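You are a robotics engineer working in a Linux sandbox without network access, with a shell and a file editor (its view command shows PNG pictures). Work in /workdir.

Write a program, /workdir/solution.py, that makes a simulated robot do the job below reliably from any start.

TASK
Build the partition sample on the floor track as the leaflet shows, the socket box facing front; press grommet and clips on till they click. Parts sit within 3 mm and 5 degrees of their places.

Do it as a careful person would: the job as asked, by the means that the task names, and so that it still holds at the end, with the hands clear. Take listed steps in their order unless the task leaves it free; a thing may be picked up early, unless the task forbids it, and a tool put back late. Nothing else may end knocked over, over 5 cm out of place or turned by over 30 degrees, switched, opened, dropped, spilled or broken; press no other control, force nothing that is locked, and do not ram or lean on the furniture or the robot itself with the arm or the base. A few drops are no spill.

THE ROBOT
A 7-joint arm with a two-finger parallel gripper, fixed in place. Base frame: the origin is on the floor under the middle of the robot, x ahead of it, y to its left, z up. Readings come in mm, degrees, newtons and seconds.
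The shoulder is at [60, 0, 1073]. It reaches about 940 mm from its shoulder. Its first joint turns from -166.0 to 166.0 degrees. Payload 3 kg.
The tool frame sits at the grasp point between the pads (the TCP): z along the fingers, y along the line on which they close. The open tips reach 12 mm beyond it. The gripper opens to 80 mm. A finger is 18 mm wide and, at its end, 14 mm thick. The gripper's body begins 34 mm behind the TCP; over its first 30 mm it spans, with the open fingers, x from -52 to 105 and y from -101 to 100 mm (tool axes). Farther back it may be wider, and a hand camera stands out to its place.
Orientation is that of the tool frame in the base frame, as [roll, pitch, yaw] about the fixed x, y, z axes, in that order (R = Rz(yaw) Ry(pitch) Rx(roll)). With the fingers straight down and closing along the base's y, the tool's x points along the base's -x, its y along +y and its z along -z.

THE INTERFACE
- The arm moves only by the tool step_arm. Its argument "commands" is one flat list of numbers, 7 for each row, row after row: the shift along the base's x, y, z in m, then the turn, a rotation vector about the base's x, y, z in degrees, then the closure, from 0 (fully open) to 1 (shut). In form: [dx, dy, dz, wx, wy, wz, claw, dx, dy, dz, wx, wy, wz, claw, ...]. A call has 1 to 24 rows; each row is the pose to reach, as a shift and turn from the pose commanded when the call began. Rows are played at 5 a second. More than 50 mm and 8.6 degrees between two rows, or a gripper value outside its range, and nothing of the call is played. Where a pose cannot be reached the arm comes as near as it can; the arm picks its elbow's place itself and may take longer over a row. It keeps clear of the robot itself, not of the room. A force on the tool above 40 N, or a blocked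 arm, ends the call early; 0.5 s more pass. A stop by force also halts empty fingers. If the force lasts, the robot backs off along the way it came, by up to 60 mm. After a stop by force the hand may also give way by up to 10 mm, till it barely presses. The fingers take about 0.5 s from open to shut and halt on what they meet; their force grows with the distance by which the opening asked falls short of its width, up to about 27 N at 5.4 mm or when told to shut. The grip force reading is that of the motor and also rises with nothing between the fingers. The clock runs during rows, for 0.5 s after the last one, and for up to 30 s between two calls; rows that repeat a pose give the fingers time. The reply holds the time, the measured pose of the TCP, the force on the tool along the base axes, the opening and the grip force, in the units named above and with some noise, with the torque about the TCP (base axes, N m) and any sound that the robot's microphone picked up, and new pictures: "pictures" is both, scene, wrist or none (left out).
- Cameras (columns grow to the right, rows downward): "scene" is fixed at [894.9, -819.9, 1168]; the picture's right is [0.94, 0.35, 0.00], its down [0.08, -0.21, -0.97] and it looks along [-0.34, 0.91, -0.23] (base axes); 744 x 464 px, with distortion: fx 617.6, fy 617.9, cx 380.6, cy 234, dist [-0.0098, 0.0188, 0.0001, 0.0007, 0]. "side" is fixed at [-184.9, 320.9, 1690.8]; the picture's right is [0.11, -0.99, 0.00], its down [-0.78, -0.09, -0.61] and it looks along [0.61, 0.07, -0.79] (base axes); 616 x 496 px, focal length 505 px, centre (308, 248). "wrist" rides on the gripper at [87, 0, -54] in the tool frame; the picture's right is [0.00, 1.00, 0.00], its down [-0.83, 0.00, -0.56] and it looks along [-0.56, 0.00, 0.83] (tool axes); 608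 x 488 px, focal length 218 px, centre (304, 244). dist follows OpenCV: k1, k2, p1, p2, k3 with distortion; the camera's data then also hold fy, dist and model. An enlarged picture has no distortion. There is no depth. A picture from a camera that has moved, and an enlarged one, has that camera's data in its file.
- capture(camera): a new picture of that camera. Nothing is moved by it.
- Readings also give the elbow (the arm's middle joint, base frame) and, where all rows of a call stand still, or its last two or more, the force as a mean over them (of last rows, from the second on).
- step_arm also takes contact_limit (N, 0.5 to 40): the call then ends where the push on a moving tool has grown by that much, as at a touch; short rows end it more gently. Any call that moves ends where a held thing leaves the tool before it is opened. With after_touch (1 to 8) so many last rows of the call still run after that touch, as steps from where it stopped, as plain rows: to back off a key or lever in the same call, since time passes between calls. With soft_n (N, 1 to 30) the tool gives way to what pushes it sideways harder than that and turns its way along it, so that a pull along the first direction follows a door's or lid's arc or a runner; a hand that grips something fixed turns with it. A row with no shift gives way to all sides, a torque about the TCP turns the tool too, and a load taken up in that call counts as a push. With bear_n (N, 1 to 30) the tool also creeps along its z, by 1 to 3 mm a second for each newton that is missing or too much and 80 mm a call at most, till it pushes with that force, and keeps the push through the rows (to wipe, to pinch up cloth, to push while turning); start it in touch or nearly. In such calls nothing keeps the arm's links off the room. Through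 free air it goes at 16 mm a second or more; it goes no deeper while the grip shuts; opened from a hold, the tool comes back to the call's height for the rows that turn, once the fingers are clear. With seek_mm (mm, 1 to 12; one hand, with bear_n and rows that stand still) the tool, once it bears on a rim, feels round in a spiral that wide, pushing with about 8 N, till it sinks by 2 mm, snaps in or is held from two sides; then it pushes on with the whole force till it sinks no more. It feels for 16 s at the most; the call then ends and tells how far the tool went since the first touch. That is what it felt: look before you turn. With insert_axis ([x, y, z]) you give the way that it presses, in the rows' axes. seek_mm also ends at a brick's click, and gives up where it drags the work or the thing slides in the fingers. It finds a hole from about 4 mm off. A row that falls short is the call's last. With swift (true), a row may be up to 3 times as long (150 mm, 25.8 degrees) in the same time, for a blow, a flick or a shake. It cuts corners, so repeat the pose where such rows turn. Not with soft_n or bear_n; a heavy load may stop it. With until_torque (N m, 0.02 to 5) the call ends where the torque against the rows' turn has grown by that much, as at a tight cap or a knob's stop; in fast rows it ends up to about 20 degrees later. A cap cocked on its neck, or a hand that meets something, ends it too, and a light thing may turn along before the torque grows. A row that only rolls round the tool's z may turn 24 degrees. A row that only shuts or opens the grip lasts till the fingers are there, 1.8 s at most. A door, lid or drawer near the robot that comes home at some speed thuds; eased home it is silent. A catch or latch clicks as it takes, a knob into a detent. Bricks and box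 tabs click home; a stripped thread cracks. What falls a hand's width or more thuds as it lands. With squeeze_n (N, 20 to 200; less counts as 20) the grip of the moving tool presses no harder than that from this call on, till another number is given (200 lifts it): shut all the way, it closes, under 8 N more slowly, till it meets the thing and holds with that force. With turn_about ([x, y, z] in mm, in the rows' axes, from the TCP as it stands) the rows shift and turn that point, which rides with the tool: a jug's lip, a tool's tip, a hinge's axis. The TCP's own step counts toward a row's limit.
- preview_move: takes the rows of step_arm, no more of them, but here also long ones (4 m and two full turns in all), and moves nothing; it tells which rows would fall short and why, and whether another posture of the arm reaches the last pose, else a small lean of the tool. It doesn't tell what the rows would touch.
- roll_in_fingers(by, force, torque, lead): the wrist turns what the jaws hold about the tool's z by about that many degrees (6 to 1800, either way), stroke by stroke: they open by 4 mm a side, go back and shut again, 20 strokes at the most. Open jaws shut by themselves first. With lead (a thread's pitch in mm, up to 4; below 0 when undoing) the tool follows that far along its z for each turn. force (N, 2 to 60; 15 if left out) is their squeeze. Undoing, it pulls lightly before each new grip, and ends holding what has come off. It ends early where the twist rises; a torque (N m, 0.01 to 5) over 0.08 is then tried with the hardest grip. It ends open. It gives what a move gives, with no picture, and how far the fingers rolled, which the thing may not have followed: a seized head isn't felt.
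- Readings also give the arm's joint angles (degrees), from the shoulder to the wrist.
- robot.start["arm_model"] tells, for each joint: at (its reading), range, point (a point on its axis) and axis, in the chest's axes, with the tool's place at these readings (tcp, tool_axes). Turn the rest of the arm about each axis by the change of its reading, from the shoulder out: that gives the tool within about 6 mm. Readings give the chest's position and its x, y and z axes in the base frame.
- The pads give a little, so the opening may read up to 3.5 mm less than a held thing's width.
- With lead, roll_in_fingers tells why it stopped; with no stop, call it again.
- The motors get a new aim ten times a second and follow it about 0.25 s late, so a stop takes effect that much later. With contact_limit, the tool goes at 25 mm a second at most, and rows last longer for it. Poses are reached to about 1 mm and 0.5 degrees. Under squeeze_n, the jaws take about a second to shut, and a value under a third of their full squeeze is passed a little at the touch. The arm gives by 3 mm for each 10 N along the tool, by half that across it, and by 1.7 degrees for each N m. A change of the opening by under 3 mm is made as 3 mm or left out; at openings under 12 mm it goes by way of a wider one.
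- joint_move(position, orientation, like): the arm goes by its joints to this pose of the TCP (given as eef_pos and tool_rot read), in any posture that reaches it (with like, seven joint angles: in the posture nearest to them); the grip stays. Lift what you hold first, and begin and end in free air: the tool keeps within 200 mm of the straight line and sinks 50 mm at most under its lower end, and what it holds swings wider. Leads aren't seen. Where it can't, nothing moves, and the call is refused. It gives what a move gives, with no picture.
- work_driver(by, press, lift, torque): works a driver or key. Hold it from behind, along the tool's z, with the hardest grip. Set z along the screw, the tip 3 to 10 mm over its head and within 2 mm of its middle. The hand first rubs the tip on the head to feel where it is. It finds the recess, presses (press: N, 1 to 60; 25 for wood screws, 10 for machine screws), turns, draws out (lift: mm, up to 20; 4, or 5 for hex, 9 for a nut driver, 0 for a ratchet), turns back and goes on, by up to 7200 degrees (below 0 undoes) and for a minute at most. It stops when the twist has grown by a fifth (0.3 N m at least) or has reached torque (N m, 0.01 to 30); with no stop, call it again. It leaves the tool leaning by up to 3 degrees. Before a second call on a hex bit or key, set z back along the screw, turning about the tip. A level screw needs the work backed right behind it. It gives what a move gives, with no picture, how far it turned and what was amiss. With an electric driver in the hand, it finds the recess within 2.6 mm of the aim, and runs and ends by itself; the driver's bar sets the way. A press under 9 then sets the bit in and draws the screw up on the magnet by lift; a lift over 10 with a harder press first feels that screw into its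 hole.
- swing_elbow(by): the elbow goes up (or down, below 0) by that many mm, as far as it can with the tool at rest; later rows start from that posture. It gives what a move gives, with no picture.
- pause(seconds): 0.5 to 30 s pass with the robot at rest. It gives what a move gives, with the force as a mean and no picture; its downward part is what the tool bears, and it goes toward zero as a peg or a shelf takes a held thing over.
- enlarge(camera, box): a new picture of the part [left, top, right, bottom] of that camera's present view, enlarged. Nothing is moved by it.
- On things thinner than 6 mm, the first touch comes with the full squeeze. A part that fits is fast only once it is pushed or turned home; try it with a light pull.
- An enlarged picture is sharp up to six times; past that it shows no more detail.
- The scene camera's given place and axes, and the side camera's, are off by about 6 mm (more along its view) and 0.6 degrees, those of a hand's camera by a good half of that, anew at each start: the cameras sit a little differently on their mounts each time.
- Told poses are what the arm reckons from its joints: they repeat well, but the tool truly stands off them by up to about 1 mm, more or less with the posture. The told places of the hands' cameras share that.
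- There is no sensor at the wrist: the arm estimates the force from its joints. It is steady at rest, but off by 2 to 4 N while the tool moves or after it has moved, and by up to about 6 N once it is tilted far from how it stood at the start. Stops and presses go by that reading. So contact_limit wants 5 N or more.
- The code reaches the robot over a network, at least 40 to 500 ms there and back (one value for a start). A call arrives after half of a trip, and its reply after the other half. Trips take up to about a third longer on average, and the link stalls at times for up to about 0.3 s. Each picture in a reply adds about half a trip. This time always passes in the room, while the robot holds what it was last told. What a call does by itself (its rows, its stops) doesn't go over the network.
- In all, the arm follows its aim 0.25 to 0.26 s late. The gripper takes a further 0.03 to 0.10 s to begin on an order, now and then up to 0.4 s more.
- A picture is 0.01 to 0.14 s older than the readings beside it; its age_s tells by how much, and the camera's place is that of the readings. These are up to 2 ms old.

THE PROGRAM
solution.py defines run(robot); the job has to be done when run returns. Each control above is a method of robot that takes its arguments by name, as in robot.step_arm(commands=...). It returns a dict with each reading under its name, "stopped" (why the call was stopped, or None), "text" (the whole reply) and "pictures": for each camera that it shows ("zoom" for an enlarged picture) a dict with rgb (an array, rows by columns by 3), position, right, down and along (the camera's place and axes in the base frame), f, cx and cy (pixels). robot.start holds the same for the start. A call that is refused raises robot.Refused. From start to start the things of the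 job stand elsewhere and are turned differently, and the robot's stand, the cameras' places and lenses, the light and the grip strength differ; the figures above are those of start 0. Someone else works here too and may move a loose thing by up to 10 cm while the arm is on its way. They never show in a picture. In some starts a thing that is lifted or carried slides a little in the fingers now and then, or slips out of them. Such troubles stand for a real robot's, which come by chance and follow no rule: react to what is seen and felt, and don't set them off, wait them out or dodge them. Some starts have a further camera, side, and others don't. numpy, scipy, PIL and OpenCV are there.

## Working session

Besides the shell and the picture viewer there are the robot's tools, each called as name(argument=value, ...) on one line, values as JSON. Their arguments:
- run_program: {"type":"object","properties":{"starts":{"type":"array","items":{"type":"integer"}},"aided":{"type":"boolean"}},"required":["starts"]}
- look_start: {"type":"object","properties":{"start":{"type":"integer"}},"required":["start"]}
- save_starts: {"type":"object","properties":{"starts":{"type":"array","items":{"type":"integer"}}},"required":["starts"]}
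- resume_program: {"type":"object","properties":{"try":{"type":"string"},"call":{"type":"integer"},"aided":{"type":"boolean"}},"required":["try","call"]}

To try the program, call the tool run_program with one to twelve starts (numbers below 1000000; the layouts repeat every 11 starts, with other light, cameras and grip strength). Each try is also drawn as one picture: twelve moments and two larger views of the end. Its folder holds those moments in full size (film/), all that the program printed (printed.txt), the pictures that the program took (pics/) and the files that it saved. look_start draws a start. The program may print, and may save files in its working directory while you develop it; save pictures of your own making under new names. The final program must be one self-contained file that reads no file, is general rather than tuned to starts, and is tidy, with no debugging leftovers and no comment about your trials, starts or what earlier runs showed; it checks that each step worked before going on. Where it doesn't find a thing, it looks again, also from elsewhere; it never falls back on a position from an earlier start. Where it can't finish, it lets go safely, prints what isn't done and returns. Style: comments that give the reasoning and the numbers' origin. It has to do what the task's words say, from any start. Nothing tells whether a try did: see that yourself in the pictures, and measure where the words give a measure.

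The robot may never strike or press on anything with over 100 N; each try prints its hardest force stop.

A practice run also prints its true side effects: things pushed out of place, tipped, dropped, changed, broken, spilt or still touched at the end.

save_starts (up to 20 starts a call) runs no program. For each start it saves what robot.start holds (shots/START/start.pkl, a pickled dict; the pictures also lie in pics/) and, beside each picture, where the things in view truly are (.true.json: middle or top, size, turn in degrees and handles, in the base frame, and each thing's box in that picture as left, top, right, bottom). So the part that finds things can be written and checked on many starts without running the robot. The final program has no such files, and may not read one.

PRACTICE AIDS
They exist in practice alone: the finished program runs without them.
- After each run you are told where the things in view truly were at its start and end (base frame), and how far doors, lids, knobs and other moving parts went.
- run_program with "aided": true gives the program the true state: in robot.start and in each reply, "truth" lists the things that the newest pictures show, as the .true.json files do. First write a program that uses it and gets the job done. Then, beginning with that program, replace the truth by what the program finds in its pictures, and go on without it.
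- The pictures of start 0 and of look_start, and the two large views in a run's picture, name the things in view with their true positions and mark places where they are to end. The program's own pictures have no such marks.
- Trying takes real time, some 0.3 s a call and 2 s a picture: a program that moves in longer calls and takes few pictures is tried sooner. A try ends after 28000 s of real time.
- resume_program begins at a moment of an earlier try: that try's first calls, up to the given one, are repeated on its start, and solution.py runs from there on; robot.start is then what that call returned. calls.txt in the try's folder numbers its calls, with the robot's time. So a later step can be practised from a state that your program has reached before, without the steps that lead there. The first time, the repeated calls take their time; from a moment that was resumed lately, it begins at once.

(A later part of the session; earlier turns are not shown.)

```bash
cd /workdir && cat src/d_view.py src/e_find.py
```

```text
# ---------------------------------------------------------------------------
# Seeing: a shape's edges are laid over the pictures and moved till they match.
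# ---------------------------------------------------------------------------


def camera_of(picture):
    pose = shift(*picture['position'])
    axes = np.array([picture[k] for k in ('right', 'down', 'along')]).T
    pose[:3, :3] = Rotation.from_matrix(axes).as_matrix()
    return pose


class Mount:
    """How the hand camera truly sits against its told pose: a shift and a rotation vector."""

    def __init__(self):
        self.six = np.zeros(6)
        self.spread = np.r_[[4.0] * 3, [np.radians(0.4)] * 3]     # from the data sheet
        self.tint = np.zeros(3)         # the bench's colour in its pictures


class View:
    """One picture by the hand camera, with the tool's pose and the opening at that time."""

    def __init__(self, picture, mount, tool, width):
        self.rgb = np.ascontiguousarray(picture['rgb'])
        self.f, self.centre = picture['f'], np.array([picture['cx'], picture['cy']])
        self.told = camera_of(picture)
        self.mount, self.tool, self.width = mount, tool, width
        self.nudge = np.zeros(3)        # how far the arm truly stood off its reckoning
        self.hand = hand_at(tool, width)[:2]

    def image(self):
        """The logarithm makes an edge in shadow count like one in the light."""
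        return np.log(self.rgb.astype(np.float32) + 25)

    def grain(self):
        """The picture's noise, as the typical slope left after smoothing."""
        slope = np.diff(cv2.GaussianBlur(self.image, (0, 0), 1.2), axis=1)
        return float(np.median(np.linalg.norm(slope, axis=2)))

    @property
    def camera(self):
        return shift(*self.nudge) @ self.told @ twist(self.mount.six)

    def project(self, points):
        """Pixel places (0, 0 is the middle of the first pixel) and depths."""
        local = apply(inv(self.camera), points)
        depth = local[..., 2]
        return self.centre - 0.5 + self.f * local[..., :2] / np.maximum(depth, 1e-3)[..., None], depth

    def inside(self, pixels, margin=2):
        rows, columns = self.rgb.shape[:2]
        return ((pixels >= margin) & (pixels <= (columns - 1 - margin, rows - 1 - margin))).all(-1)

    def shows(self, points, things):
        """Which of these points are in the picture and hidden neither by things nor by the hand."""
        pixels, depth = self.project(points)
        seen = (depth > 20) & self.inside(pixels, 4)
        seen[seen] = ~self.hidden(points[seen], things, -0.3)
        seen[seen] = ~self.hidden(points[seen], self.hand, 1.5)
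        return seen

    def hidden(self, points, things, grow):
        """Which points have one of these things between them and the camera."""
        eye = self.camera[:3, 3]
        out = np.zeros(len(points), bool)
        rays = unit(points - eye)
        for thing in things if len(points) else ():
            pose = thing.pose_in(self)
            to = apply(pose, thing.shape.middle) - eye
            near = (np.linalg.norm(np.cross(rays, to), axis=1) < thing.shape.radius + abs(grow)) & ~out
            if near.any():
                back = inv(pose)
                out[near] = thing.shape.cut(apply(back, eye), apply(back, points[near]), grow) < 1
        return out


def read(image, pixels):
    """The picture's values at these places (rows by columns by 2), interpolated."""
    pixels = pixels.astype(np.float32)
    return cv2.remap(image, pixels[..., 0], pixels[..., 1], cv2.INTER_LINEAR, borderMode=cv2.BORDER_REPLICATE)


class Trace:
    """The picture's edges that lie within reach (mm) of a thing's own edges, looked for across them."""

    def __init__(self, thing, view, others, reach):
        self.thing, self.view = thing, view
        pose = thing.pose_in(view)
        eye = apply(inv(pose), view.camera[:3, 3])
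        local, along, line = thing.shape.edges(eye)
        points = apply(pose, local)
        pixels, depth = view.project(points)
        tangent = view.project(apply(pose, local + along))[0] - pixels
        scale = view.f / np.maximum(depth, 1)
        # An edge that points at the camera has no direction in the picture.
        keep = np.linalg.norm(tangent, axis=1) > 0.2 * scale
        keep[keep] = view.shows(points[keep], [])
        keep[keep] = thing.shape.faces_eye(eye, local[keep])
        self.offered = int(keep.sum())
        keep[keep] = ~view.hidden(points[keep], [o for o in others if o is not thing], -0.3)
        self.local, self.line, self.pixels, self.scale = local[keep], line[keep], pixels[keep], scale[keep]
        self.count = int(keep.sum())
        if not self.count:
            return
        tangent = unit(tangent[keep])
        self.normal = tangent[:, ::-1] * (-1, 1)
        half = int(np.clip(reach * np.median(self.scale), 2, 80)) + 3
        across = np.arange(-half, half + 1.0)
        profile = np.mean([read(view.image, (self.pixels + step * tangent)[:, None]
                                + across[:, None] * self.normal[:, None]) for step in range(-3, 4)], axis=0)
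        # The logarithm tells an edge's strength, but would put its place too far on the dark side.
        strength, slope = (np.linalg.norm(ndimage.gaussian_filter1d(values, 0.9, axis=1, order=1), axis=2)
                           for values in (profile, np.exp(profile)))
        left, mid, right = slope[:, :-2], slope[:, 1:-1], slope[:, 2:]
        floor = max(0.008, 2.2 * view.grain)
        strength = strength[:, 1:-1] * ((mid > left) & (mid >= right) & (strength[:, 1:-1] > floor))
        place = across[1:-1] + 0.5 * (left - right) / np.minimum(left - 2 * mid + right, -1e-9)
        best = np.argsort(-strength, axis=1)[:, :4 + half // 8]
        strength = np.take_along_axis(strength, best, 1)
        self.offsets = np.take_along_axis(place, best, 1)
        self.trust = strength ** 2 / (strength ** 2 + (2 * floor) ** 2)

    def match(self, slack):
        """For each point: the miss (mm) to the likeliest edge, its weight, and the point in the camera's frame."""
        view = self.view
        seen = apply(inv(view.camera) @ self.thing.pose_in(view), self.local)
        pixels = view.centre - 0.5 + view.f * seen[:, :2] / seen[:, 2:]
        misses = (self.offsets - ((pixels - self.pixels) * self.normal).sum(1)[:, None]) / self.scale[:, None]
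        slack = np.maximum(slack, 0.8 / self.scale)[:, None]
        weights = self.trust * np.exp(-0.5 * np.minimum((misses / slack) ** 2, 60))
        best = weights.argmax(1)[:, None]
        return np.take_along_axis(misses, best, 1)[:, 0], np.take_along_axis(weights, best, 1)[:, 0], seen

    def slopes(self, seen):
        """How a shift of each point, in the camera's frame, moves it across its edge."""
        return np.c_[self.normal, -(self.normal * seen[:, :2]).sum(1) / seen[:, 2]]


Agreement = collections.namedtuple('Agreement', 'share count offered')


def agreement(thing, views, others=(), slack=0.5):
    """The share of a thing's visible edges that the pictures bear out, how many points
    were judged, and how many would have been without the others in the way."""
    traces = [Trace(thing, view, others, 2 * slack) for view in views]
    count = sum(t.count for t in traces)
    share = float(sum(t.match(slack)[1].sum() for t in traces if t.count)) / max(count, 1)
    return Agreement(share, count, sum(t.offered for t in traces))


def search(thing, axes, moves, views, others=(), reach=15.0, slack=0.8):
    """Tries many moves of a thing at once (poses in axes) and makes the best, or among equals the shortest."""
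    score = -0.002 * np.linalg.norm(moves[:, :3, 3], axis=1)
    for view in views:
        trace = Trace(thing, view, others, reach)
        some = np.arange(0, trace.count, 1 + trace.count // 150)
        if not trace.count:
            continue
        poses = inv(view.camera) @ thing.pose_in(view) @ axes @ moves @ inv(axes)
        seen = trace.local[some] @ poses[:, :3, :3].transpose(0, 2, 1) + poses[:, None, :3, 3]
        pixels = view.centre - 0.5 + view.f * seen[..., :2] / np.maximum(seen[..., 2:], 1)
        across = ((pixels - trace.pixels[some]) * trace.normal[some]).sum(-1)
        misses = (trace.offsets[some] - across[..., None]) / trace.scale[some, None] / slack
        score += (trace.trust[some] / (1 + misses ** 2)).max(-1).mean(-1)
    thing.pose = moved(thing.pose, axes, moves[np.argmax(score)])


def fit(jobs, views, others=(), slacks=(2.0, 1.0, 0.5, 0.25), mount=None, wobble=0.0):
    """Moves things till their edges lie on those in the pictures.

    jobs: (thing, frame, spread): the thing may shift along and turn about the axes of frame
    (given in the thing's own), by about spread (three mm, three degrees).
    With mount, the camera's seat is fitted too; wobble (mm) lets each view stand off its told place."""
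    spread = [np.r_[s[:3], np.radians(s[3:])] for _, _, s in jobs]
    spread = np.concatenate(spread + [mount.spread if mount else np.zeros(6), np.full(3 * len(views), wobble)])
    stiffness = 1 / np.maximum(spread, 1e-7) ** 2
    state = np.zeros(len(spread))
    seat = 6 * len(jobs)
    if mount:
        state[seat:seat + 6] = mount.six
    if wobble:
        state[seat + 6:] = np.concatenate([v.nudge for v in views])
    for slack in slacks:
        traces = [(j, k, Trace(job[0], v, others, 2.5 * slack))
                  for j, job in enumerate(jobs) for k, v in enumerate(views)]
        for _ in range(4):
            if wobble:       # a view that stands far off was matched wrongly and must not drag the others
                stiffness[seat + 6:] = 1 / (wobble ** 2 + np.repeat([v.nudge @ v.nudge / 3 for v in views], 3))
            normal, pull = np.diag(stiffness), -stiffness * state
            for j, k, trace in traces:
                if not trace.count:
                    continue
                thing, axes, _ = jobs[j]
                miss, weight, seen = trace.match(slack)
                slope = trace.slopes(seen)
                camera = trace.view.camera
                own = slope @ (inv(camera) @ thing.pose_in(trace.view) @ axes)[:3, :3]
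                rows = np.c_[own, np.cross(apply(inv(axes), trace.local), own),
                             -slope, -np.cross(seen, slope), -(slope @ camera[:3, :3].T) * (not thing.held)]
                index = np.r_[6 * j + np.arange(6), seat + np.arange(6), seat + 6 + 3 * k + np.arange(3)]
                # Neighbouring points share their errors: about 15 mm of edge make one measurement.
                weight = weight * thing.shape.spacing / 15 / np.maximum(0.5 * slack, 0.4 / trace.scale) ** 2
                normal[np.ix_(index, index)] += rows.T @ (rows * weight[:, None])
                pull[index] += rows.T @ (weight * miss)
            step = np.linalg.solve(normal, pull)
            state += step
            for j, (thing, axes, _) in enumerate(jobs):
                thing.pose = moved(thing.pose, axes, twist(step[6 * j:6 * j + 6]))
            if mount:
                mount.six = state[seat:seat + 6].copy()
            for k, view in enumerate(views if wobble else ()):
                view.nudge = state[seat + 6 + 3 * k:][:3].copy()


# ---------------------------------------------------------------------------
# Finding a part without knowing where it is. The pictures are laid flat at the
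# height of its top edges, where they agree only on what really is that high.
# ---------------------------------------------------------------------------

DIRECTIONS = 12


def streak(angle):
    """A filter for edges that run this way: a slope across them, a mean along them."""
    y, x = np.mgrid[-4:5, -4:5]
    along, across = x * np.cos(angle) + y * np.sin(angle), y * np.cos(angle) - x * np.sin(angle)
    kernel = across * np.exp(-0.5 * (across / 0.8) ** 2 - 0.5 * (along / 2) ** 2)
    return (kernel / (kernel * across).sum()).astype(np.float32)


STREAKS = [streak(np.pi * k / DIRECTIONS) for k in range(DIRECTIONS)]


def streaks(image):
    """For each direction, how clearly (0 to 1) an edge runs that way. A speck has edges every way, which cancel."""
    slopes = [cv2.filter2D(image, -1, kernel) for kernel in STREAKS]
    slopes = np.sqrt([np.einsum('ijk,ijk->ij', s, s) for s in slopes])
    slopes = np.maximum(0, slopes - np.roll(slopes, DIRECTIONS // 2, 0) - 0.008)
    return slopes / (slopes + 0.04)


def edge_maps(views, things, grid, cell):
    """For each direction, how clearly (0 to 255) the views show an edge at each point of a level grid."""
    total = np.zeros((DIRECTIONS,) + grid.shape[:2], np.float32)
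    count = np.full(grid.shape[:2], 0.4, np.float32)        # so that what only one view shows counts less
    for view in views:
        coarse = grid[::4, ::4]
        seen = view.shows(coarse.reshape(-1, 3), things).reshape(coarse.shape[:2])
        seen = seen.repeat(4, 0).repeat(4, 1)[:len(grid), :grid.shape[1]]
        if seen.sum() < 100:
            continue
        part = ndimage.find_objects(seen.astype(int))[0]
        pixels, depth = view.project(grid[part])
        blur = 0.4 * cell * view.f / np.median(depth[seen[part]])
        for k, edges in enumerate(streaks(read(cv2.GaussianBlur(view.image, (0, 0), max(blur, 0.3)), pixels))):
            total[k][part] += cv2.dilate(edges, np.ones((3, 3))) * seen[part]
        count[part] += seen[part]
    return (255 * total / count).astype(np.uint8)


def stencil(shape, rest):
    """The level edges of a shape at rest that show from above: points, and their directions (radians)."""
    eye = apply(inv(rest), (0, 0, 3000))
    local, along, _ = shape.edges(eye)
    points, along = apply(rest, local), along @ rest[:3, :3].T
    keep = (shape.cut(eye, local, -0.12) >= 1) & (np.abs(along[:, 2]) < 0.2)
    points, along = points[keep], along[keep]
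    points[:, 2] = 3 * np.round((points[:, 2] - points[:, 2].max()) / 3) + points[:, 2].max()
    heights, counts = np.unique(points[:, 2], return_counts=True)
    keep = np.flatnonzero(np.isin(points[:, 2], heights[counts > 0.3 * counts.max()]))
    keep = keep[np.linspace(0, len(keep) - 1, min(len(keep), 56)).astype(int)]
    return points[keep], np.arctan2(along[keep, 1], along[keep, 0])


def scan(shape, rest, views, things, floor, half, most):
    """The poses at which a shape best matches the views. It rests on the level pose floor,
    within half (x, y) of its origin, turned any way."""
    points, angles = stencil(shape, rest)
    radius = np.linalg.norm(points[:, :2], axis=1).max()
    cell = np.clip(radius / 55, 1.6, 4)
    rim = int(radius / cell) + 2
    nx, ny = (int(h / cell) for h in half)
    xs, ys = np.meshgrid(np.arange(-nx - rim, nx + rim + 1) * cell, np.arange(-ny - rim, ny + rim + 1) * cell)
    maps = {z: edge_maps(views, things, apply(floor, np.dstack([xs, ys, z + 0 * xs])), cell) for z in set(points[:, 2])}
    best = np.zeros((2 * ny + 1, 2 * nx + 1), np.uint16)
    best_yaw = np.zeros(best.shape)
    for yaw in np.linspace(0, 360, max(48, int(np.pi * radius / cell)), endpoint=False):
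        cells = np.round(apply(turn('z', yaw), points)[:, :2] / cell).astype(int) + rim
        ways = np.round((angles + np.radians(yaw)) * DIRECTIONS / np.pi).astype(int) % DIRECTIONS
        score = np.zeros_like(best)
        for (x, y), way, z in zip(cells, ways, points[:, 2]):
            score += maps[z][way, y:y + 2 * ny + 1, x:x + 2 * nx + 1]
        best_yaw[score > best] = yaw
        np.maximum(best, score, out=best)
    peaks = np.argwhere((best == ndimage.maximum_filter(best, 7)) & (best > 10 * len(points)))
    peaks = peaks[np.argsort(-best[tuple(peaks.T)].astype(int))[:most]]
    return [floor @ shift((x - nx) * cell, (y - ny) * cell) @ turn('z', best_yaw[y, x]) @ rest for y, x in peaks]


def hues(values, mount):
    """A picture's values in the terms of Kind.colour."""
    return (values - mount.tint) @ np.array([[1, 0, 0], [-1, -1, 1], [0, 1, 0]])


def colours(points, views, things):
    """The colours that the views show at these points."""
    found = [np.zeros((0, 3))]
    for view in views:
        seen = points[view.shows(points, things)]
        if len(seen):
            found.append(hues(read(view.image, view.project(seen)[0][None])[0], view.mount))
    return np.vstack(found)


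def resemblance(seen, colour):
    """1 for the same colour. Shade changes the brightness much, and a strong colour more than a pale one."""
    hue = 0.07 + 0.22 * np.hypot(*colour[:2])
    return np.exp(-0.5 * (((seen - colour) / (hue, hue, 0.45)) ** 2).sum(-1))


def likeness(part, views, others):
    """The share of a part's outline that is filled with its own colour."""
    if part.kind.colour is None:
        return 1.0
    seen = colours(apply(part.pose, part.shape.inner), views, [o for o in others if o is not part])
    return float(resemblance(seen, part.kind.colour).sum() / (len(seen) + 1))


def worth(part, views, others, slack=0.7):
    """How well the views bear a part out. Where it is nearly hidden, chance can match what is left."""
    share, count, offered = agreement(part, views, others, slack)
    return share * min(1, count / (0.3 * offered + 15)) * min(1, 0.4 + 2 * likeness(part, views, others))


# Chance matches score under the first figure, a part that is there mostly over the second.
DOUBTFUL, SURE = 0.42, 0.6


def level_axes(thing):
    """The room's axes at a thing's middle, in its own frame."""
    return inv(thing.pose) @ shift(*thing.middle)


def seat(part, views, others, reach=4.0):
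    """Fits a part that stands on something level, within reach (mm) of where it is thought to be."""
    steps = np.linspace(-reach, reach, 9)
    moves = np.array([shift(x, y) @ turn('z', np.degrees(arc / part.shape.radius))
                      for x, y, arc in block(steps, steps, steps)])
    search(part, level_axes(part), moves, views, others, 2 * reach, reach / 5)
    fit([(part, level_axes(part), (2, 2, 0.3, 0.02, 0.02, 2))], views, others, (1.2, 0.8, 0.4))


def locate(part, views, others):
    """Fits a part that may sit on something, askew or too high; False if the views don't bear it out."""
    others = [other for other in others if other is not part]
    tips = np.degrees(np.linspace(-14, 14, 15) / max(part.shape.radius, 40))     # its ends by 14 mm either way
    moves = np.array([shift(z=lift) @ turn('xy', (a, b)) for lift, a, b in block(range(0, 25, 2), tips, tips)])
    options = [Thing(part.shape, shift(z=lift) @ part.pose) for lift in (0, 0, 0, 5, 10, 20)]
    search(options[0], np.eye(4), moves, views, others, 30, 1.5)
    for k, option in enumerate(options):
        fit([(option, level_axes(option), (3, 3, 3, 3, 3, 3))], views, others, (6, 4)[:2 * (k > 1)] + (2, 1, 0.5, 0.25))
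    # A board's foot, hidden by its rail, would otherwise settle on the rail's edges and cut through it.
    shares = [agreement(option, views, others, 0.7).share - 0.002 * apart(part.pose, option.pose)[0] for option in options]
    cuts = np.array([np.clip(-clearance([option], others, 0), 1.5, 4) for option in options])
    shares -= 0.1 * (cuts - cuts.min())
    part.pose = options[np.argmax(shares)].pose
    return max(shares) > DOUBTFUL + 0.05


def lugs_show(box, views, others):
    """Only the brass lugs in its open face tell a box's front; they are yellow where its back is blue."""
    seen = colours(apply(box.pose, block(both(30.5), [-23.5], (37, 40, 43))), views, others + [box])
    return np.clip((0.3 - seen[:, 1]) / 0.2, -1, 1).sum() / 4


def turn_right_way(part, views, others):
    """Most parts look nearly the same turned end for end. Picks the way that fits, and says
    by how much it is better: 2 and more is clear."""
    ways = [Thing(part.shape, pose) for pose in (part.pose, moved(part.pose, level_axes(part), HALF_Z))]
    if part.kind is PINK or any(apart(part.pose @ twin, ways[1].pose)[1] < 5 for twin in part.kind.twins):
        return np.inf
    if part.kind is BOX:
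        lead = lugs_show(ways[0], views, others) - lugs_show(ways[1], views, others)
    else:
        scores = [agreement(way, views, others, 0.7) for way in ways]
        lead = (scores[0].share - scores[1].share) * np.sqrt(scores[0].count)
    part.pose = ways[int(lead < 0)].pose
    return abs(lead)


def is_new(part, things):
    """False for a part that would share its edges with a known one of its kind."""
    alike = [Thing(t.shape.core, t.pose) for t in things if t.shape is part.shape]
    return clearance([Thing(part.shape.hull, part.pose)], alike, 0) >= 0


def has_room(part, things):
    return clearance([part], things, -4) >= -4 and is_new(part, things)


def hunt(kind, rests, views, things, floor, half, wanted=1):
    """Parts of a kind that the views seem to show clear of the known things, the surest first."""
    hopes = []
    for rest in rests:
        parts = (Part(kind, pose) for pose in scan(kind.shape, rest, views, things, floor, half, 300))
        parts = (part for part in parts if likeness(part, views, things) > 0.08 and has_room(part, things))
        hopes += [(worth(part, views, things, 1.5), part) for part in itertools.islice(parts, 20 + 10 * wanted)]
    hopes = [part for _, part in sorted(hopes, key=lambda hope: -hope[0])[:2 + 3 * wanted]]
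    for part in hopes:
        seat(part, views, things, max(5, part.shape.radius / 16))
        turn_right_way(part, views, things)
        seat(part, views, things)
    found = []
    for score, part in sorted([(worth(part, views, things), part) for part in hopes], key=lambda hope: -hope[0]):
        if has_room(part, things + found):
            trace('hunt', kind.name, '%.2f' % score, part.middle, 'like %.2f' % likeness(part, views, things))  # DEV
            if score > DOUBTFUL:
                found.append(part)
    return found


NUDGES = np.array([shift(*way) for way in block(np.arange(-12, 13, 1.5), np.arange(-12, 13, 1.5), range(-12, 13, 4))])


def calibrate(base, views, others, mount, height=None):
    """Fits the camera's seat, and the floor track with it; height is the plate's, if it has been felt.
    The track has many parallel edges, so each view is first matched by itself; then they are drawn together."""
    views = [view for view in views if agreement(base, [view], others).count > 200]
    base.pose = shift(z=(height or base.pose[2, 3]) - base.pose[2, 3]) @ base.pose
    job = base, np.eye(4), (8, 8, 0.02 if height else 8, 0.005, 0.005, 3)
    for _ in range(2):
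        for view in views:
            alone = Thing(base.shape, base.pose)
            search(alone, np.eye(4), NUDGES, [view], others, 16, 1.2)
            view.nudge = view.nudge + base.pose[:3, 3] - alone.pose[:3, 3]
        fit([job], views, others, (1.5, 1), mount, 4)
        fit([job], views, others, (1, 0.7), mount, 1)
        for view in views:
            view.nudge = np.zeros(3)
        fit([job], views, others, (3, 2, 1, 0.5, 0.25), mount, 0.4)


def turn_to_front(base, views, others):
    """The plate is the same at both sides but for the word FRONT, which makes its patch uneven."""
    word = block(np.arange(-26, 26, 1.3), (-64, -61.5, -59), [0.2])
    ways = [base.pose, base.pose @ HALF_Z]
    patches = [[colours(apply(way, word), [view], others + [base])[:, 2] for view in views] for way in ways]
    uneven = [np.median([patch.std() for patch in side if len(patch) > 80] or [0.08]) for side in patches]
    trace('front', uneven)  # DEV
    base.pose = ways[int(np.argmax(uneven))]
```

```bash
cd /workdir && cat src/e_tumble.py; cat t35.py; cat drops.py; cat log.sh
```

```text
# ---------------------------------------------------------------------------
# Finding a part that has fallen and may lean on something, any way round. A swarm
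# of poses is scored on blurred pictures; the best breed as the pictures sharpen.
# ---------------------------------------------------------------------------

OUTLOOKS = unit(np.array([way for way in itertools.product(range(-2, 3), repeat=3) if np.abs(way).max() == 2]))
BREEDING = (10, 500, 10), (5, 150, 10), (2, 50, 8)        # the blur in pixels (about mm), the poses kept, the rounds


@functools.lru_cache(maxsize=None)
def sketches(shape):
    """From each outlook: 36 points on the edges that show, and a second point 1 mm along the edge from each."""
    found = []
    for eye in shape.middle + 400 * OUTLOOKS:
        local, along, _ = shape.edges(eye)
        seen = np.flatnonzero(shape.faces_eye(eye, local) & (np.abs((unit(local - eye) * along).sum(1)) < 0.95))
        seen = seen[np.linspace(0, len(seen) - 1, 36).astype(int)]
        found.append(np.vstack([local[seen], local[seen] + along[seen]]))
    return np.array(found, np.float32)


class Glimpse:
    """What a view shows of a kind of part: its colour, and the edges beside that colour."""

    def __init__(self, kind, view, things):
        self.shape, self.view = kind.shape, view
        colour = resemblance(hues(cv2.GaussianBlur(view.image, (0, 0), 1.5), view.mount), kind.colour).astype(np.float32)
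        gate = np.minimum(1, 0.1 + 2 * cv2.dilate(colour, np.ones((max(9, int(kind.shape.radius / 4)),) * 2)))
        # The hand, the leaflet's drawings and known parts of much the same colour would draw the swarm.
        alike = [t for t in things if isinstance(t, Part) and t.kind.colour and resemblance(np.array(t.kind.colour), kind.colour) > 0.3]
        for thing in alike + view.hand + [t for t in things if t.shape is LEAFLET.shape]:
            for solid in thing.shape.solids:
                pixels, depth = view.project(apply(thing.pose, solid))
                if depth.min() > 10:
                    outline = cv2.convexHull(pixels.round().astype(np.int32))
                    cv2.fillConvexPoly(colour, outline, 0)
                    cv2.polylines(gate, [outline], True, 0.1, 5)
                    if thing not in alike:
                        cv2.fillConvexPoly(gate, outline, 0.1)
        self.colour, self.edges = colour, streaks(view.image) * gate
        self.spread = self.filled = None

    def blur(self, reach):
        """Lets each edge count for about reach pixels round it, and for the next directions."""
        beside = np.maximum(np.roll(self.edges, 1, 0), np.roll(self.edges, -1, 0))
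        spread = np.maximum(self.edges, np.float32(np.exp(-1.5 / reach)) * beside)
        for layer, _ in itertools.product(spread, range(2 * reach)):
            np.maximum(layer, np.float32(np.exp(-1 / reach)) * cv2.dilate(layer, np.ones((3, 3))), out=layer)
        self.spread = np.pad(spread, ((0, 0), (1, 1), (1, 1)))
        self.filled = np.pad(cv2.GaussianBlur(self.colour, (0, 0), reach / 2), 1)

    def cells(self, pixels):
        """Rows and columns in a picture with a rim of one pixel, which stands for all that is outside."""
        return tuple(np.clip(pixels[..., 1 - k] + 1, 0, size + 1).astype(int) for k, size in enumerate(self.colour.shape))

    def score(self, poses):
        view, poses = self.view, (inv(self.view.camera) @ poses).astype(np.float32)
        eyes = -np.einsum('nij,ni->nj', poses[:, :3, :3], poses[:, :3, 3]) - self.shape.middle

        def pixels(local):
            seen = local @ poses[:, :3, :3].transpose(0, 2, 1) + poses[:, None, :3, 3]
            return np.float32(view.centre) + np.float32(view.f) * seen[..., :2] / np.maximum(seen[..., 2:], 1)

        points, ahead = np.split(pixels(sketches(self.shape)[(eyes @ OUTLOOKS.T).argmax(1)]), 2, axis=1)
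        ways = np.round(heading((ahead - points).T).T * DIRECTIONS / 180).astype(int) % DIRECTIONS
        inner = self.shape.inner[np.linspace(0, len(self.shape.inner) - 1, 16).astype(int)].astype(np.float32)
        return self.spread[(ways, *self.cells(points))].mean(1) + 0.3 * self.filled[self.cells(pixels(inner))].mean(1)


def swarm(kind, views, things, floor, half, last):
    """The poses at which a kind of part best matches the views: one swarm within half (mm) of
    floor's origin, and one that starts straight under the pose that the part had last."""
    shape, random = kind.shape, np.random.default_rng(0)
    glimpses = [Glimpse(kind, view, things) for view in views]

    def stir(poses, way, angle):
        """Random moves about the middle; none ends in the bench."""
        moves = np.tile(np.eye(4), (len(poses), 1, 1))
        size = random.uniform(0.2, 1, (len(poses), 1))
        moves[:, :3, :3] = Rotation.from_rotvec(random.normal(0, angle, (len(poses), 3)) * size, degrees=True).as_matrix()
        moves[:, :3, 3] = random.normal(0, way, (len(poses), 3)) * size
        poses = poses @ shift(*shape.middle) @ moves @ shift(*-shape.middle)
        poses[:, 2, 3] -= np.minimum(0, (poses[:, 2, :3] @ shape.corners.T).min(1) + poses[:, 2, 3] - floor[2, 3])
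        return poses

    def score(poses):
        return np.concatenate([sum(g.score(some) for g in glimpses) for some in np.array_split(poses, 1 + len(poses) // 2000)])

    def breed(poses, reach, count, rounds):
        scores = score(poses)
        poses, scores = poses[np.argsort(-scores)[:count]], np.sort(scores)[::-1][:count]
        for _ in range(rounds):
            young = stir(poses.repeat(3000 // count, 0), reach, np.degrees(1.3 * reach / shape.radius))
            marks = score(young).reshape(count, -1)
            better = marks.max(1) > scores
            poses[better] = young.reshape(count, -1, 4, 4)[better, marks.argmax(1)[better]]
            scores[better] = marks.max(1)[better]
        return poses[np.argsort(-scores)]

    # The first starts where the views agree on the part's colour and on edges.
    spots = apply(floor, block(range(-half, half, 8), range(-half, half, 8), range(8, 180, 8)))
    chance = np.ones(len(spots))
    for g in glimpses:
        pixels, depth = g.view.project(spots)
        sign = cv2.GaussianBlur(g.colour + g.edges.max(0), (0, 0), 0.25 * shape.radius * g.view.f / np.median(depth))
        chance *= np.pad(sign, 1, constant_values=2 * np.median(sign))[g.cells(pixels)] ** (6 / len(views))
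    poses = np.tile(np.eye(4), (30000, 1, 1))
    poses[:, :3, :3] = Rotation.random(len(poses), random).as_matrix()
    poses[:, :3, 3] = random.choice(spots, len(poses), p=chance / chance.sum())
    swarms = [stir(poses @ shift(*-shape.middle), 4, 1)]
    if last is not None:
        fallen = np.array([shift(z=z) @ last for z in np.linspace(floor[2, 3] - last[2, 3] - 30, 0, 100)])
        swarms.append(stir(fallen.repeat(100, 0), 25, 12))
    for stage in BREEDING:
        for g in glimpses:
            g.blur(stage[0])
        swarms = [breed(poses, *stage) for poses in swarms]
    return [pose for poses in swarms for pose in distinct(kind, poses)[:3]]


def distinct(kind, poses):
    """These poses but for those that are much like an earlier one, whichever way round."""
    found = []
    for pose in poses:
        ways = [pose @ way @ twin for way in kind.lookalikes for twin in kind.twins]
        if all(np.linalg.norm(apply(way - other, kind.shape.corners), axis=1).max() > 12 for way in ways for other in found):
            found.append(pose)
    return found


def lies_on(part, things, bench):
    """False for a part that would hang in the air, or be sunk in the bench or in something."""
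    return abs(min(lowest([part]) - bench, clearance([part], things, 6))) < 4.5


@functools.lru_cache(maxsize=None)
def jogs(shape):
    """Moves of up to 18 mm that keep some edges in place: along an axis, or about an edge of the shape's box."""
    moves, size = [], shape.high - shape.low
    for axis, way in itertools.product(np.eye(3), np.linspace(-18, 18, 25)):
        moves.append(shift(*way * axis))
        for corner in block(*zip(shape.low, shape.high)):
            if corner @ axis == shape.low @ axis:
                moves.append(shift(*corner) @ twist(np.r_[0, 0, 0, way * axis / max(40, max(size * (1 - axis)))]) @ shift(*-corner))
    return np.array(moves)


def fit_freely(part, views, others, bench):
    """Fits a part that may lie any way. It picks which way round, and says by how much, as turn_right_way does."""
    def refine(option):
        fit([(option, shift(*part.shape.middle), (4, 4, 4, 5, 5, 5))], views, others, (3, 2, 1.2, 0.7, 0.4))
        return option

    refine(part)
    for _ in range(3):           # some of its edges may have settled on a neighbour's
        search(part, np.eye(4), jogs(part.shape), views, others, 20, 1.2)
    options = [refine(Part(part.kind, part.pose @ way)) for way in part.kind.lookalikes]
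    share, count, _ = np.array([agreement(option, views, others, 0.7) for option in options]).T
    merits = (share - DOUBTFUL) * count / np.sqrt(count.max() + 1) + [2 * lies_on(option, others, bench) for option in options]
    if part.kind is BOX:
        merits += [np.clip(lugs_show(option, views, others), -1.5, 1.5) for option in options]
    if part.kind is PINK:        # the same every way, so its top is the higher edge
        merits = np.array([1000 * option.pose[2, 2] for option in options])
    part.pose = options[merits.argmax()].pose
    return np.inf if part.kind is PINK or len(merits) == 1 else merits.max() - np.sort(merits)[-2]


def square_up(part, views, others, bench):
    """A part that nearly rests on the bench does so exactly. A round one's spin can't be seen, and is chosen."""
    if part.kind in ROUND:
        part.pose = part.pose @ turn('z', heading(part.pose[2, :2]))
    for rest in part.kind.lies:
        tilt = np.cross(part.pose[:3, :3] @ rest[2, :3], (0, 0, 1))
        if part.pose[2, :3] @ rest[2, :3] > 0.99 and np.linalg.norm(tilt) * part.shape.radius < 2 and lowest([part]) < bench + 2:
            part.pose = moved(part.pose, level_axes(part), twist(np.r_[0, 0, 0, tilt]))
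            part.pose = shift(z=bench - lowest([part])) @ part.pose
            seat(part, views, others, 2)


def credence(part, views, things):
    """As worth. A fallen part may have pushed a known thing aside, so cutting through one only counts against it."""
    return worth(part, views, things) * is_new(part, things) * (3 + has_room(part, things)) / 4


def hunt_fallen(kind, rests, views, things, floor, half, last):
    """Parts of a kind, at rest or in any other pose, that the views seem to show, the surest first."""
    poses = [part.pose for part in hunt(kind, rests, views, things, floor, (half, half))]
    parts = [Part(kind, pose) for pose in distinct(kind, poses + swarm(kind, views, things, floor, half, last))]
    for part in parts:
        fit_freely(part, views, things, floor[2, 3])
    scores = [credence(part, views, things) for part in parts]
    trace('fallen', kind.name, [(round(score, 2), round(clearance([part], things, 6)), round(lowest([part]) - floor[2, 3]), part.middle.round()) for part, score in zip(parts, scores)])  # DEV
    poses = [parts[i].pose for i in np.argsort(scores)[::-1] if scores[i] > DOUBTFUL]
    return [Part(kind, pose) for pose in distinct(kind, poses)]


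"""planner on the fallen poses"""
from sim import *
from drops import load_drops
import drops
sel=[int(a) for a in sys.argv[1:]]
for k,d in enumerate(load_drops()):
    if sel and k not in sel or not d['truth'] or k in (5,29): continue
    m,B=sim_world(d['n']); place=PLACE[d['name']]; kind=place.kind
    KK={getattr(dev,n).name:getattr(dev,n) for n in 'BASE LEAFLET HOLDER STUD WOOL BOX HEAD GROMMET CONDUIT GREEN PINK CLIP RACK'.split()}
    T=[Part(KK[t.kind.name],t.pose) if hasattr(t,'kind') else Thing(PROP,t.pose) for t in d['things']]
    m.parts=[t for t in T if hasattr(t,'kind') and t.kind.pinches]; m.fixtures=[t for t in T if t not in m.parts]
    m.base=m.fixtures[0]; m.home=m.base.pose=d['home']; m.bench=d['bench']
    for p in list(m.parts):
        for pl in PLACES:
            if pl.kind is p.kind and max(apart(p.pose,m.home@pl.pose))<5: m.built[pl.name]=p; m.clicked.add(pl.name)
    for p in m.loose():
        if p.kind is kind: m.fixtures.append(Thing(p.shape,p.pose)); m.parts.remove(p)
    m.slots=[t.pose@s for t in m.fixtures if t.shape is RACK.shape for s in SLOTS]
    p=Part(kind,pickle.load(open(f'v/fallen{k}.pkl','rb'))); square_up(p,[],[],m.bench); m.parts.append(p); m.adopt(p)
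    where=apply(inv(m.home),p.middle).round(); up=p.pose[2,:3].round(2); LOG.clear(); t=time.time(); dev.PATIENCE=3
    if any(g not in m.built for g in place.guides):
        for g in place.guides:
            if g not in m.built: q=Part(PLACE[g].kind,m.home@PLACE[g].pose); m.parts.append(q); m.built[g]=q
    ad=p in m.built.values()
    ok=one_step(m,place.name)
    print(k,place.name,'OK' if ok else 'FAIL','adopted'*ad,where,'up',up,len(m.takes),'takes',[x[1].split()[1] for x in m.takes],'%.0fs'%(time.time()-t),troubles()[:2],flush=True)
from dev import *
KINDS={k.name:k for k in (BASE,LEAFLET,HOLDER,STUD,WOOL,BOX,HEAD,GROMMET,CONDUIT,GREEN,PINK,CLIP)}
TN={'stud':'steel','wool':'wool','box':'blue','head track':'head','conduit':'white','green board':'green','pink board':'pink','grommet':'black','clip':'orange'}
def load_drops(run='016',starts=(0,2,3,5,7,8,9,10)):
    for n in starts:
        V=loadviews(f'{run}_start{n}'); f=open(f'/workdir/runs/{run}_start{n}/drops.pkl','rb'); earlier=[]
        while True:
            try: name,nums,spot,bench,tint,home,things=pickle.load(f)
            except EOFError: break
            vs=[V[k-1] for k in nums]
            for v in vs: v.mount.tint=tint
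            T=[Thing(PROP,p) if k=='prop' else Part(KINDS[k],p) for k,p in things if k not in('blob','rack')]
            R=[p for k,p in things if k=='rack']
            if len(R)==1: T.append(Part(RACK,R[0]))
            elif R: p=R[0].copy(); p[:3,3]=(R[0][:3,3]+R[1][:3,3])/2-(0,0,8); T.append(Part(RACK,p))
            kind=PLACE[name].kind
            tr=[t for v in vs for t in (v.truth or []) if t['name'].split()[0]==TN[kind.name]]
            tr=[t for t in tr if all(np.linalg.norm(np.array(t['centre'])-o.middle)>15 for o in T if getattr(o,'kind',None) is kind)]
            yield dict(n=n,name=name,kind=kind,views=vs,spot=spot,bench=bench,home=home,things=T,truth=tr[0] if tr else None)
if __name__=='__main__':
    ims=[]
    for k,d in enumerate(load_drops()):
        t=d['truth']; print(k,d['n'],d['name'],t and (apply(inv(d['home']),t['centre']).round(),t['tilt'],t['foot_top_z']))
        if t:
            c=np.array(t['centre']); r=max(70,d['kind'].shape.radius*1.1); P=c+block(both(r),both(r),[0])*.8
            v=max(d['views'],key=lambda v:v.shows(c+block(both(20),both(20),(0,10)),d['things']).sum()+.1*v.inside(v.project(P)[0]).sum())
            im=crop(v,P,210); cv2.putText(im,'%d %s'%(k,d['name']),(3,12),0,.45,(255,255,0)); ims.append(im)
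    while len(ims)%7: ims.append(ims[0]*0)
    cv2.imwrite('v/a.png',cv2.cvtColor(np.vstack([np.hstack(ims[k:k+7]) for k in range(0,len(ims),7)]),cv2.COLOR_RGB2BGR))
#!/bin/bash
cat runs/$1/trace.txt | grep -v "^travel\|^reply {'stopped': None" | sed 's/np.float64(\([0-9.]\{3,4\}\)[0-9]*)/\1/g; s/: the force on the tool changed by as much.*as far along as the tool got//; s/Agreement(share=\(0.[0-9][0-9]\)[0-9]*, count=\([0-9]*\), offered=\([0-9]*\))/A(\1 \2\/\3)/g; s/  */ /g' | cut -c1-${2:-170}
```

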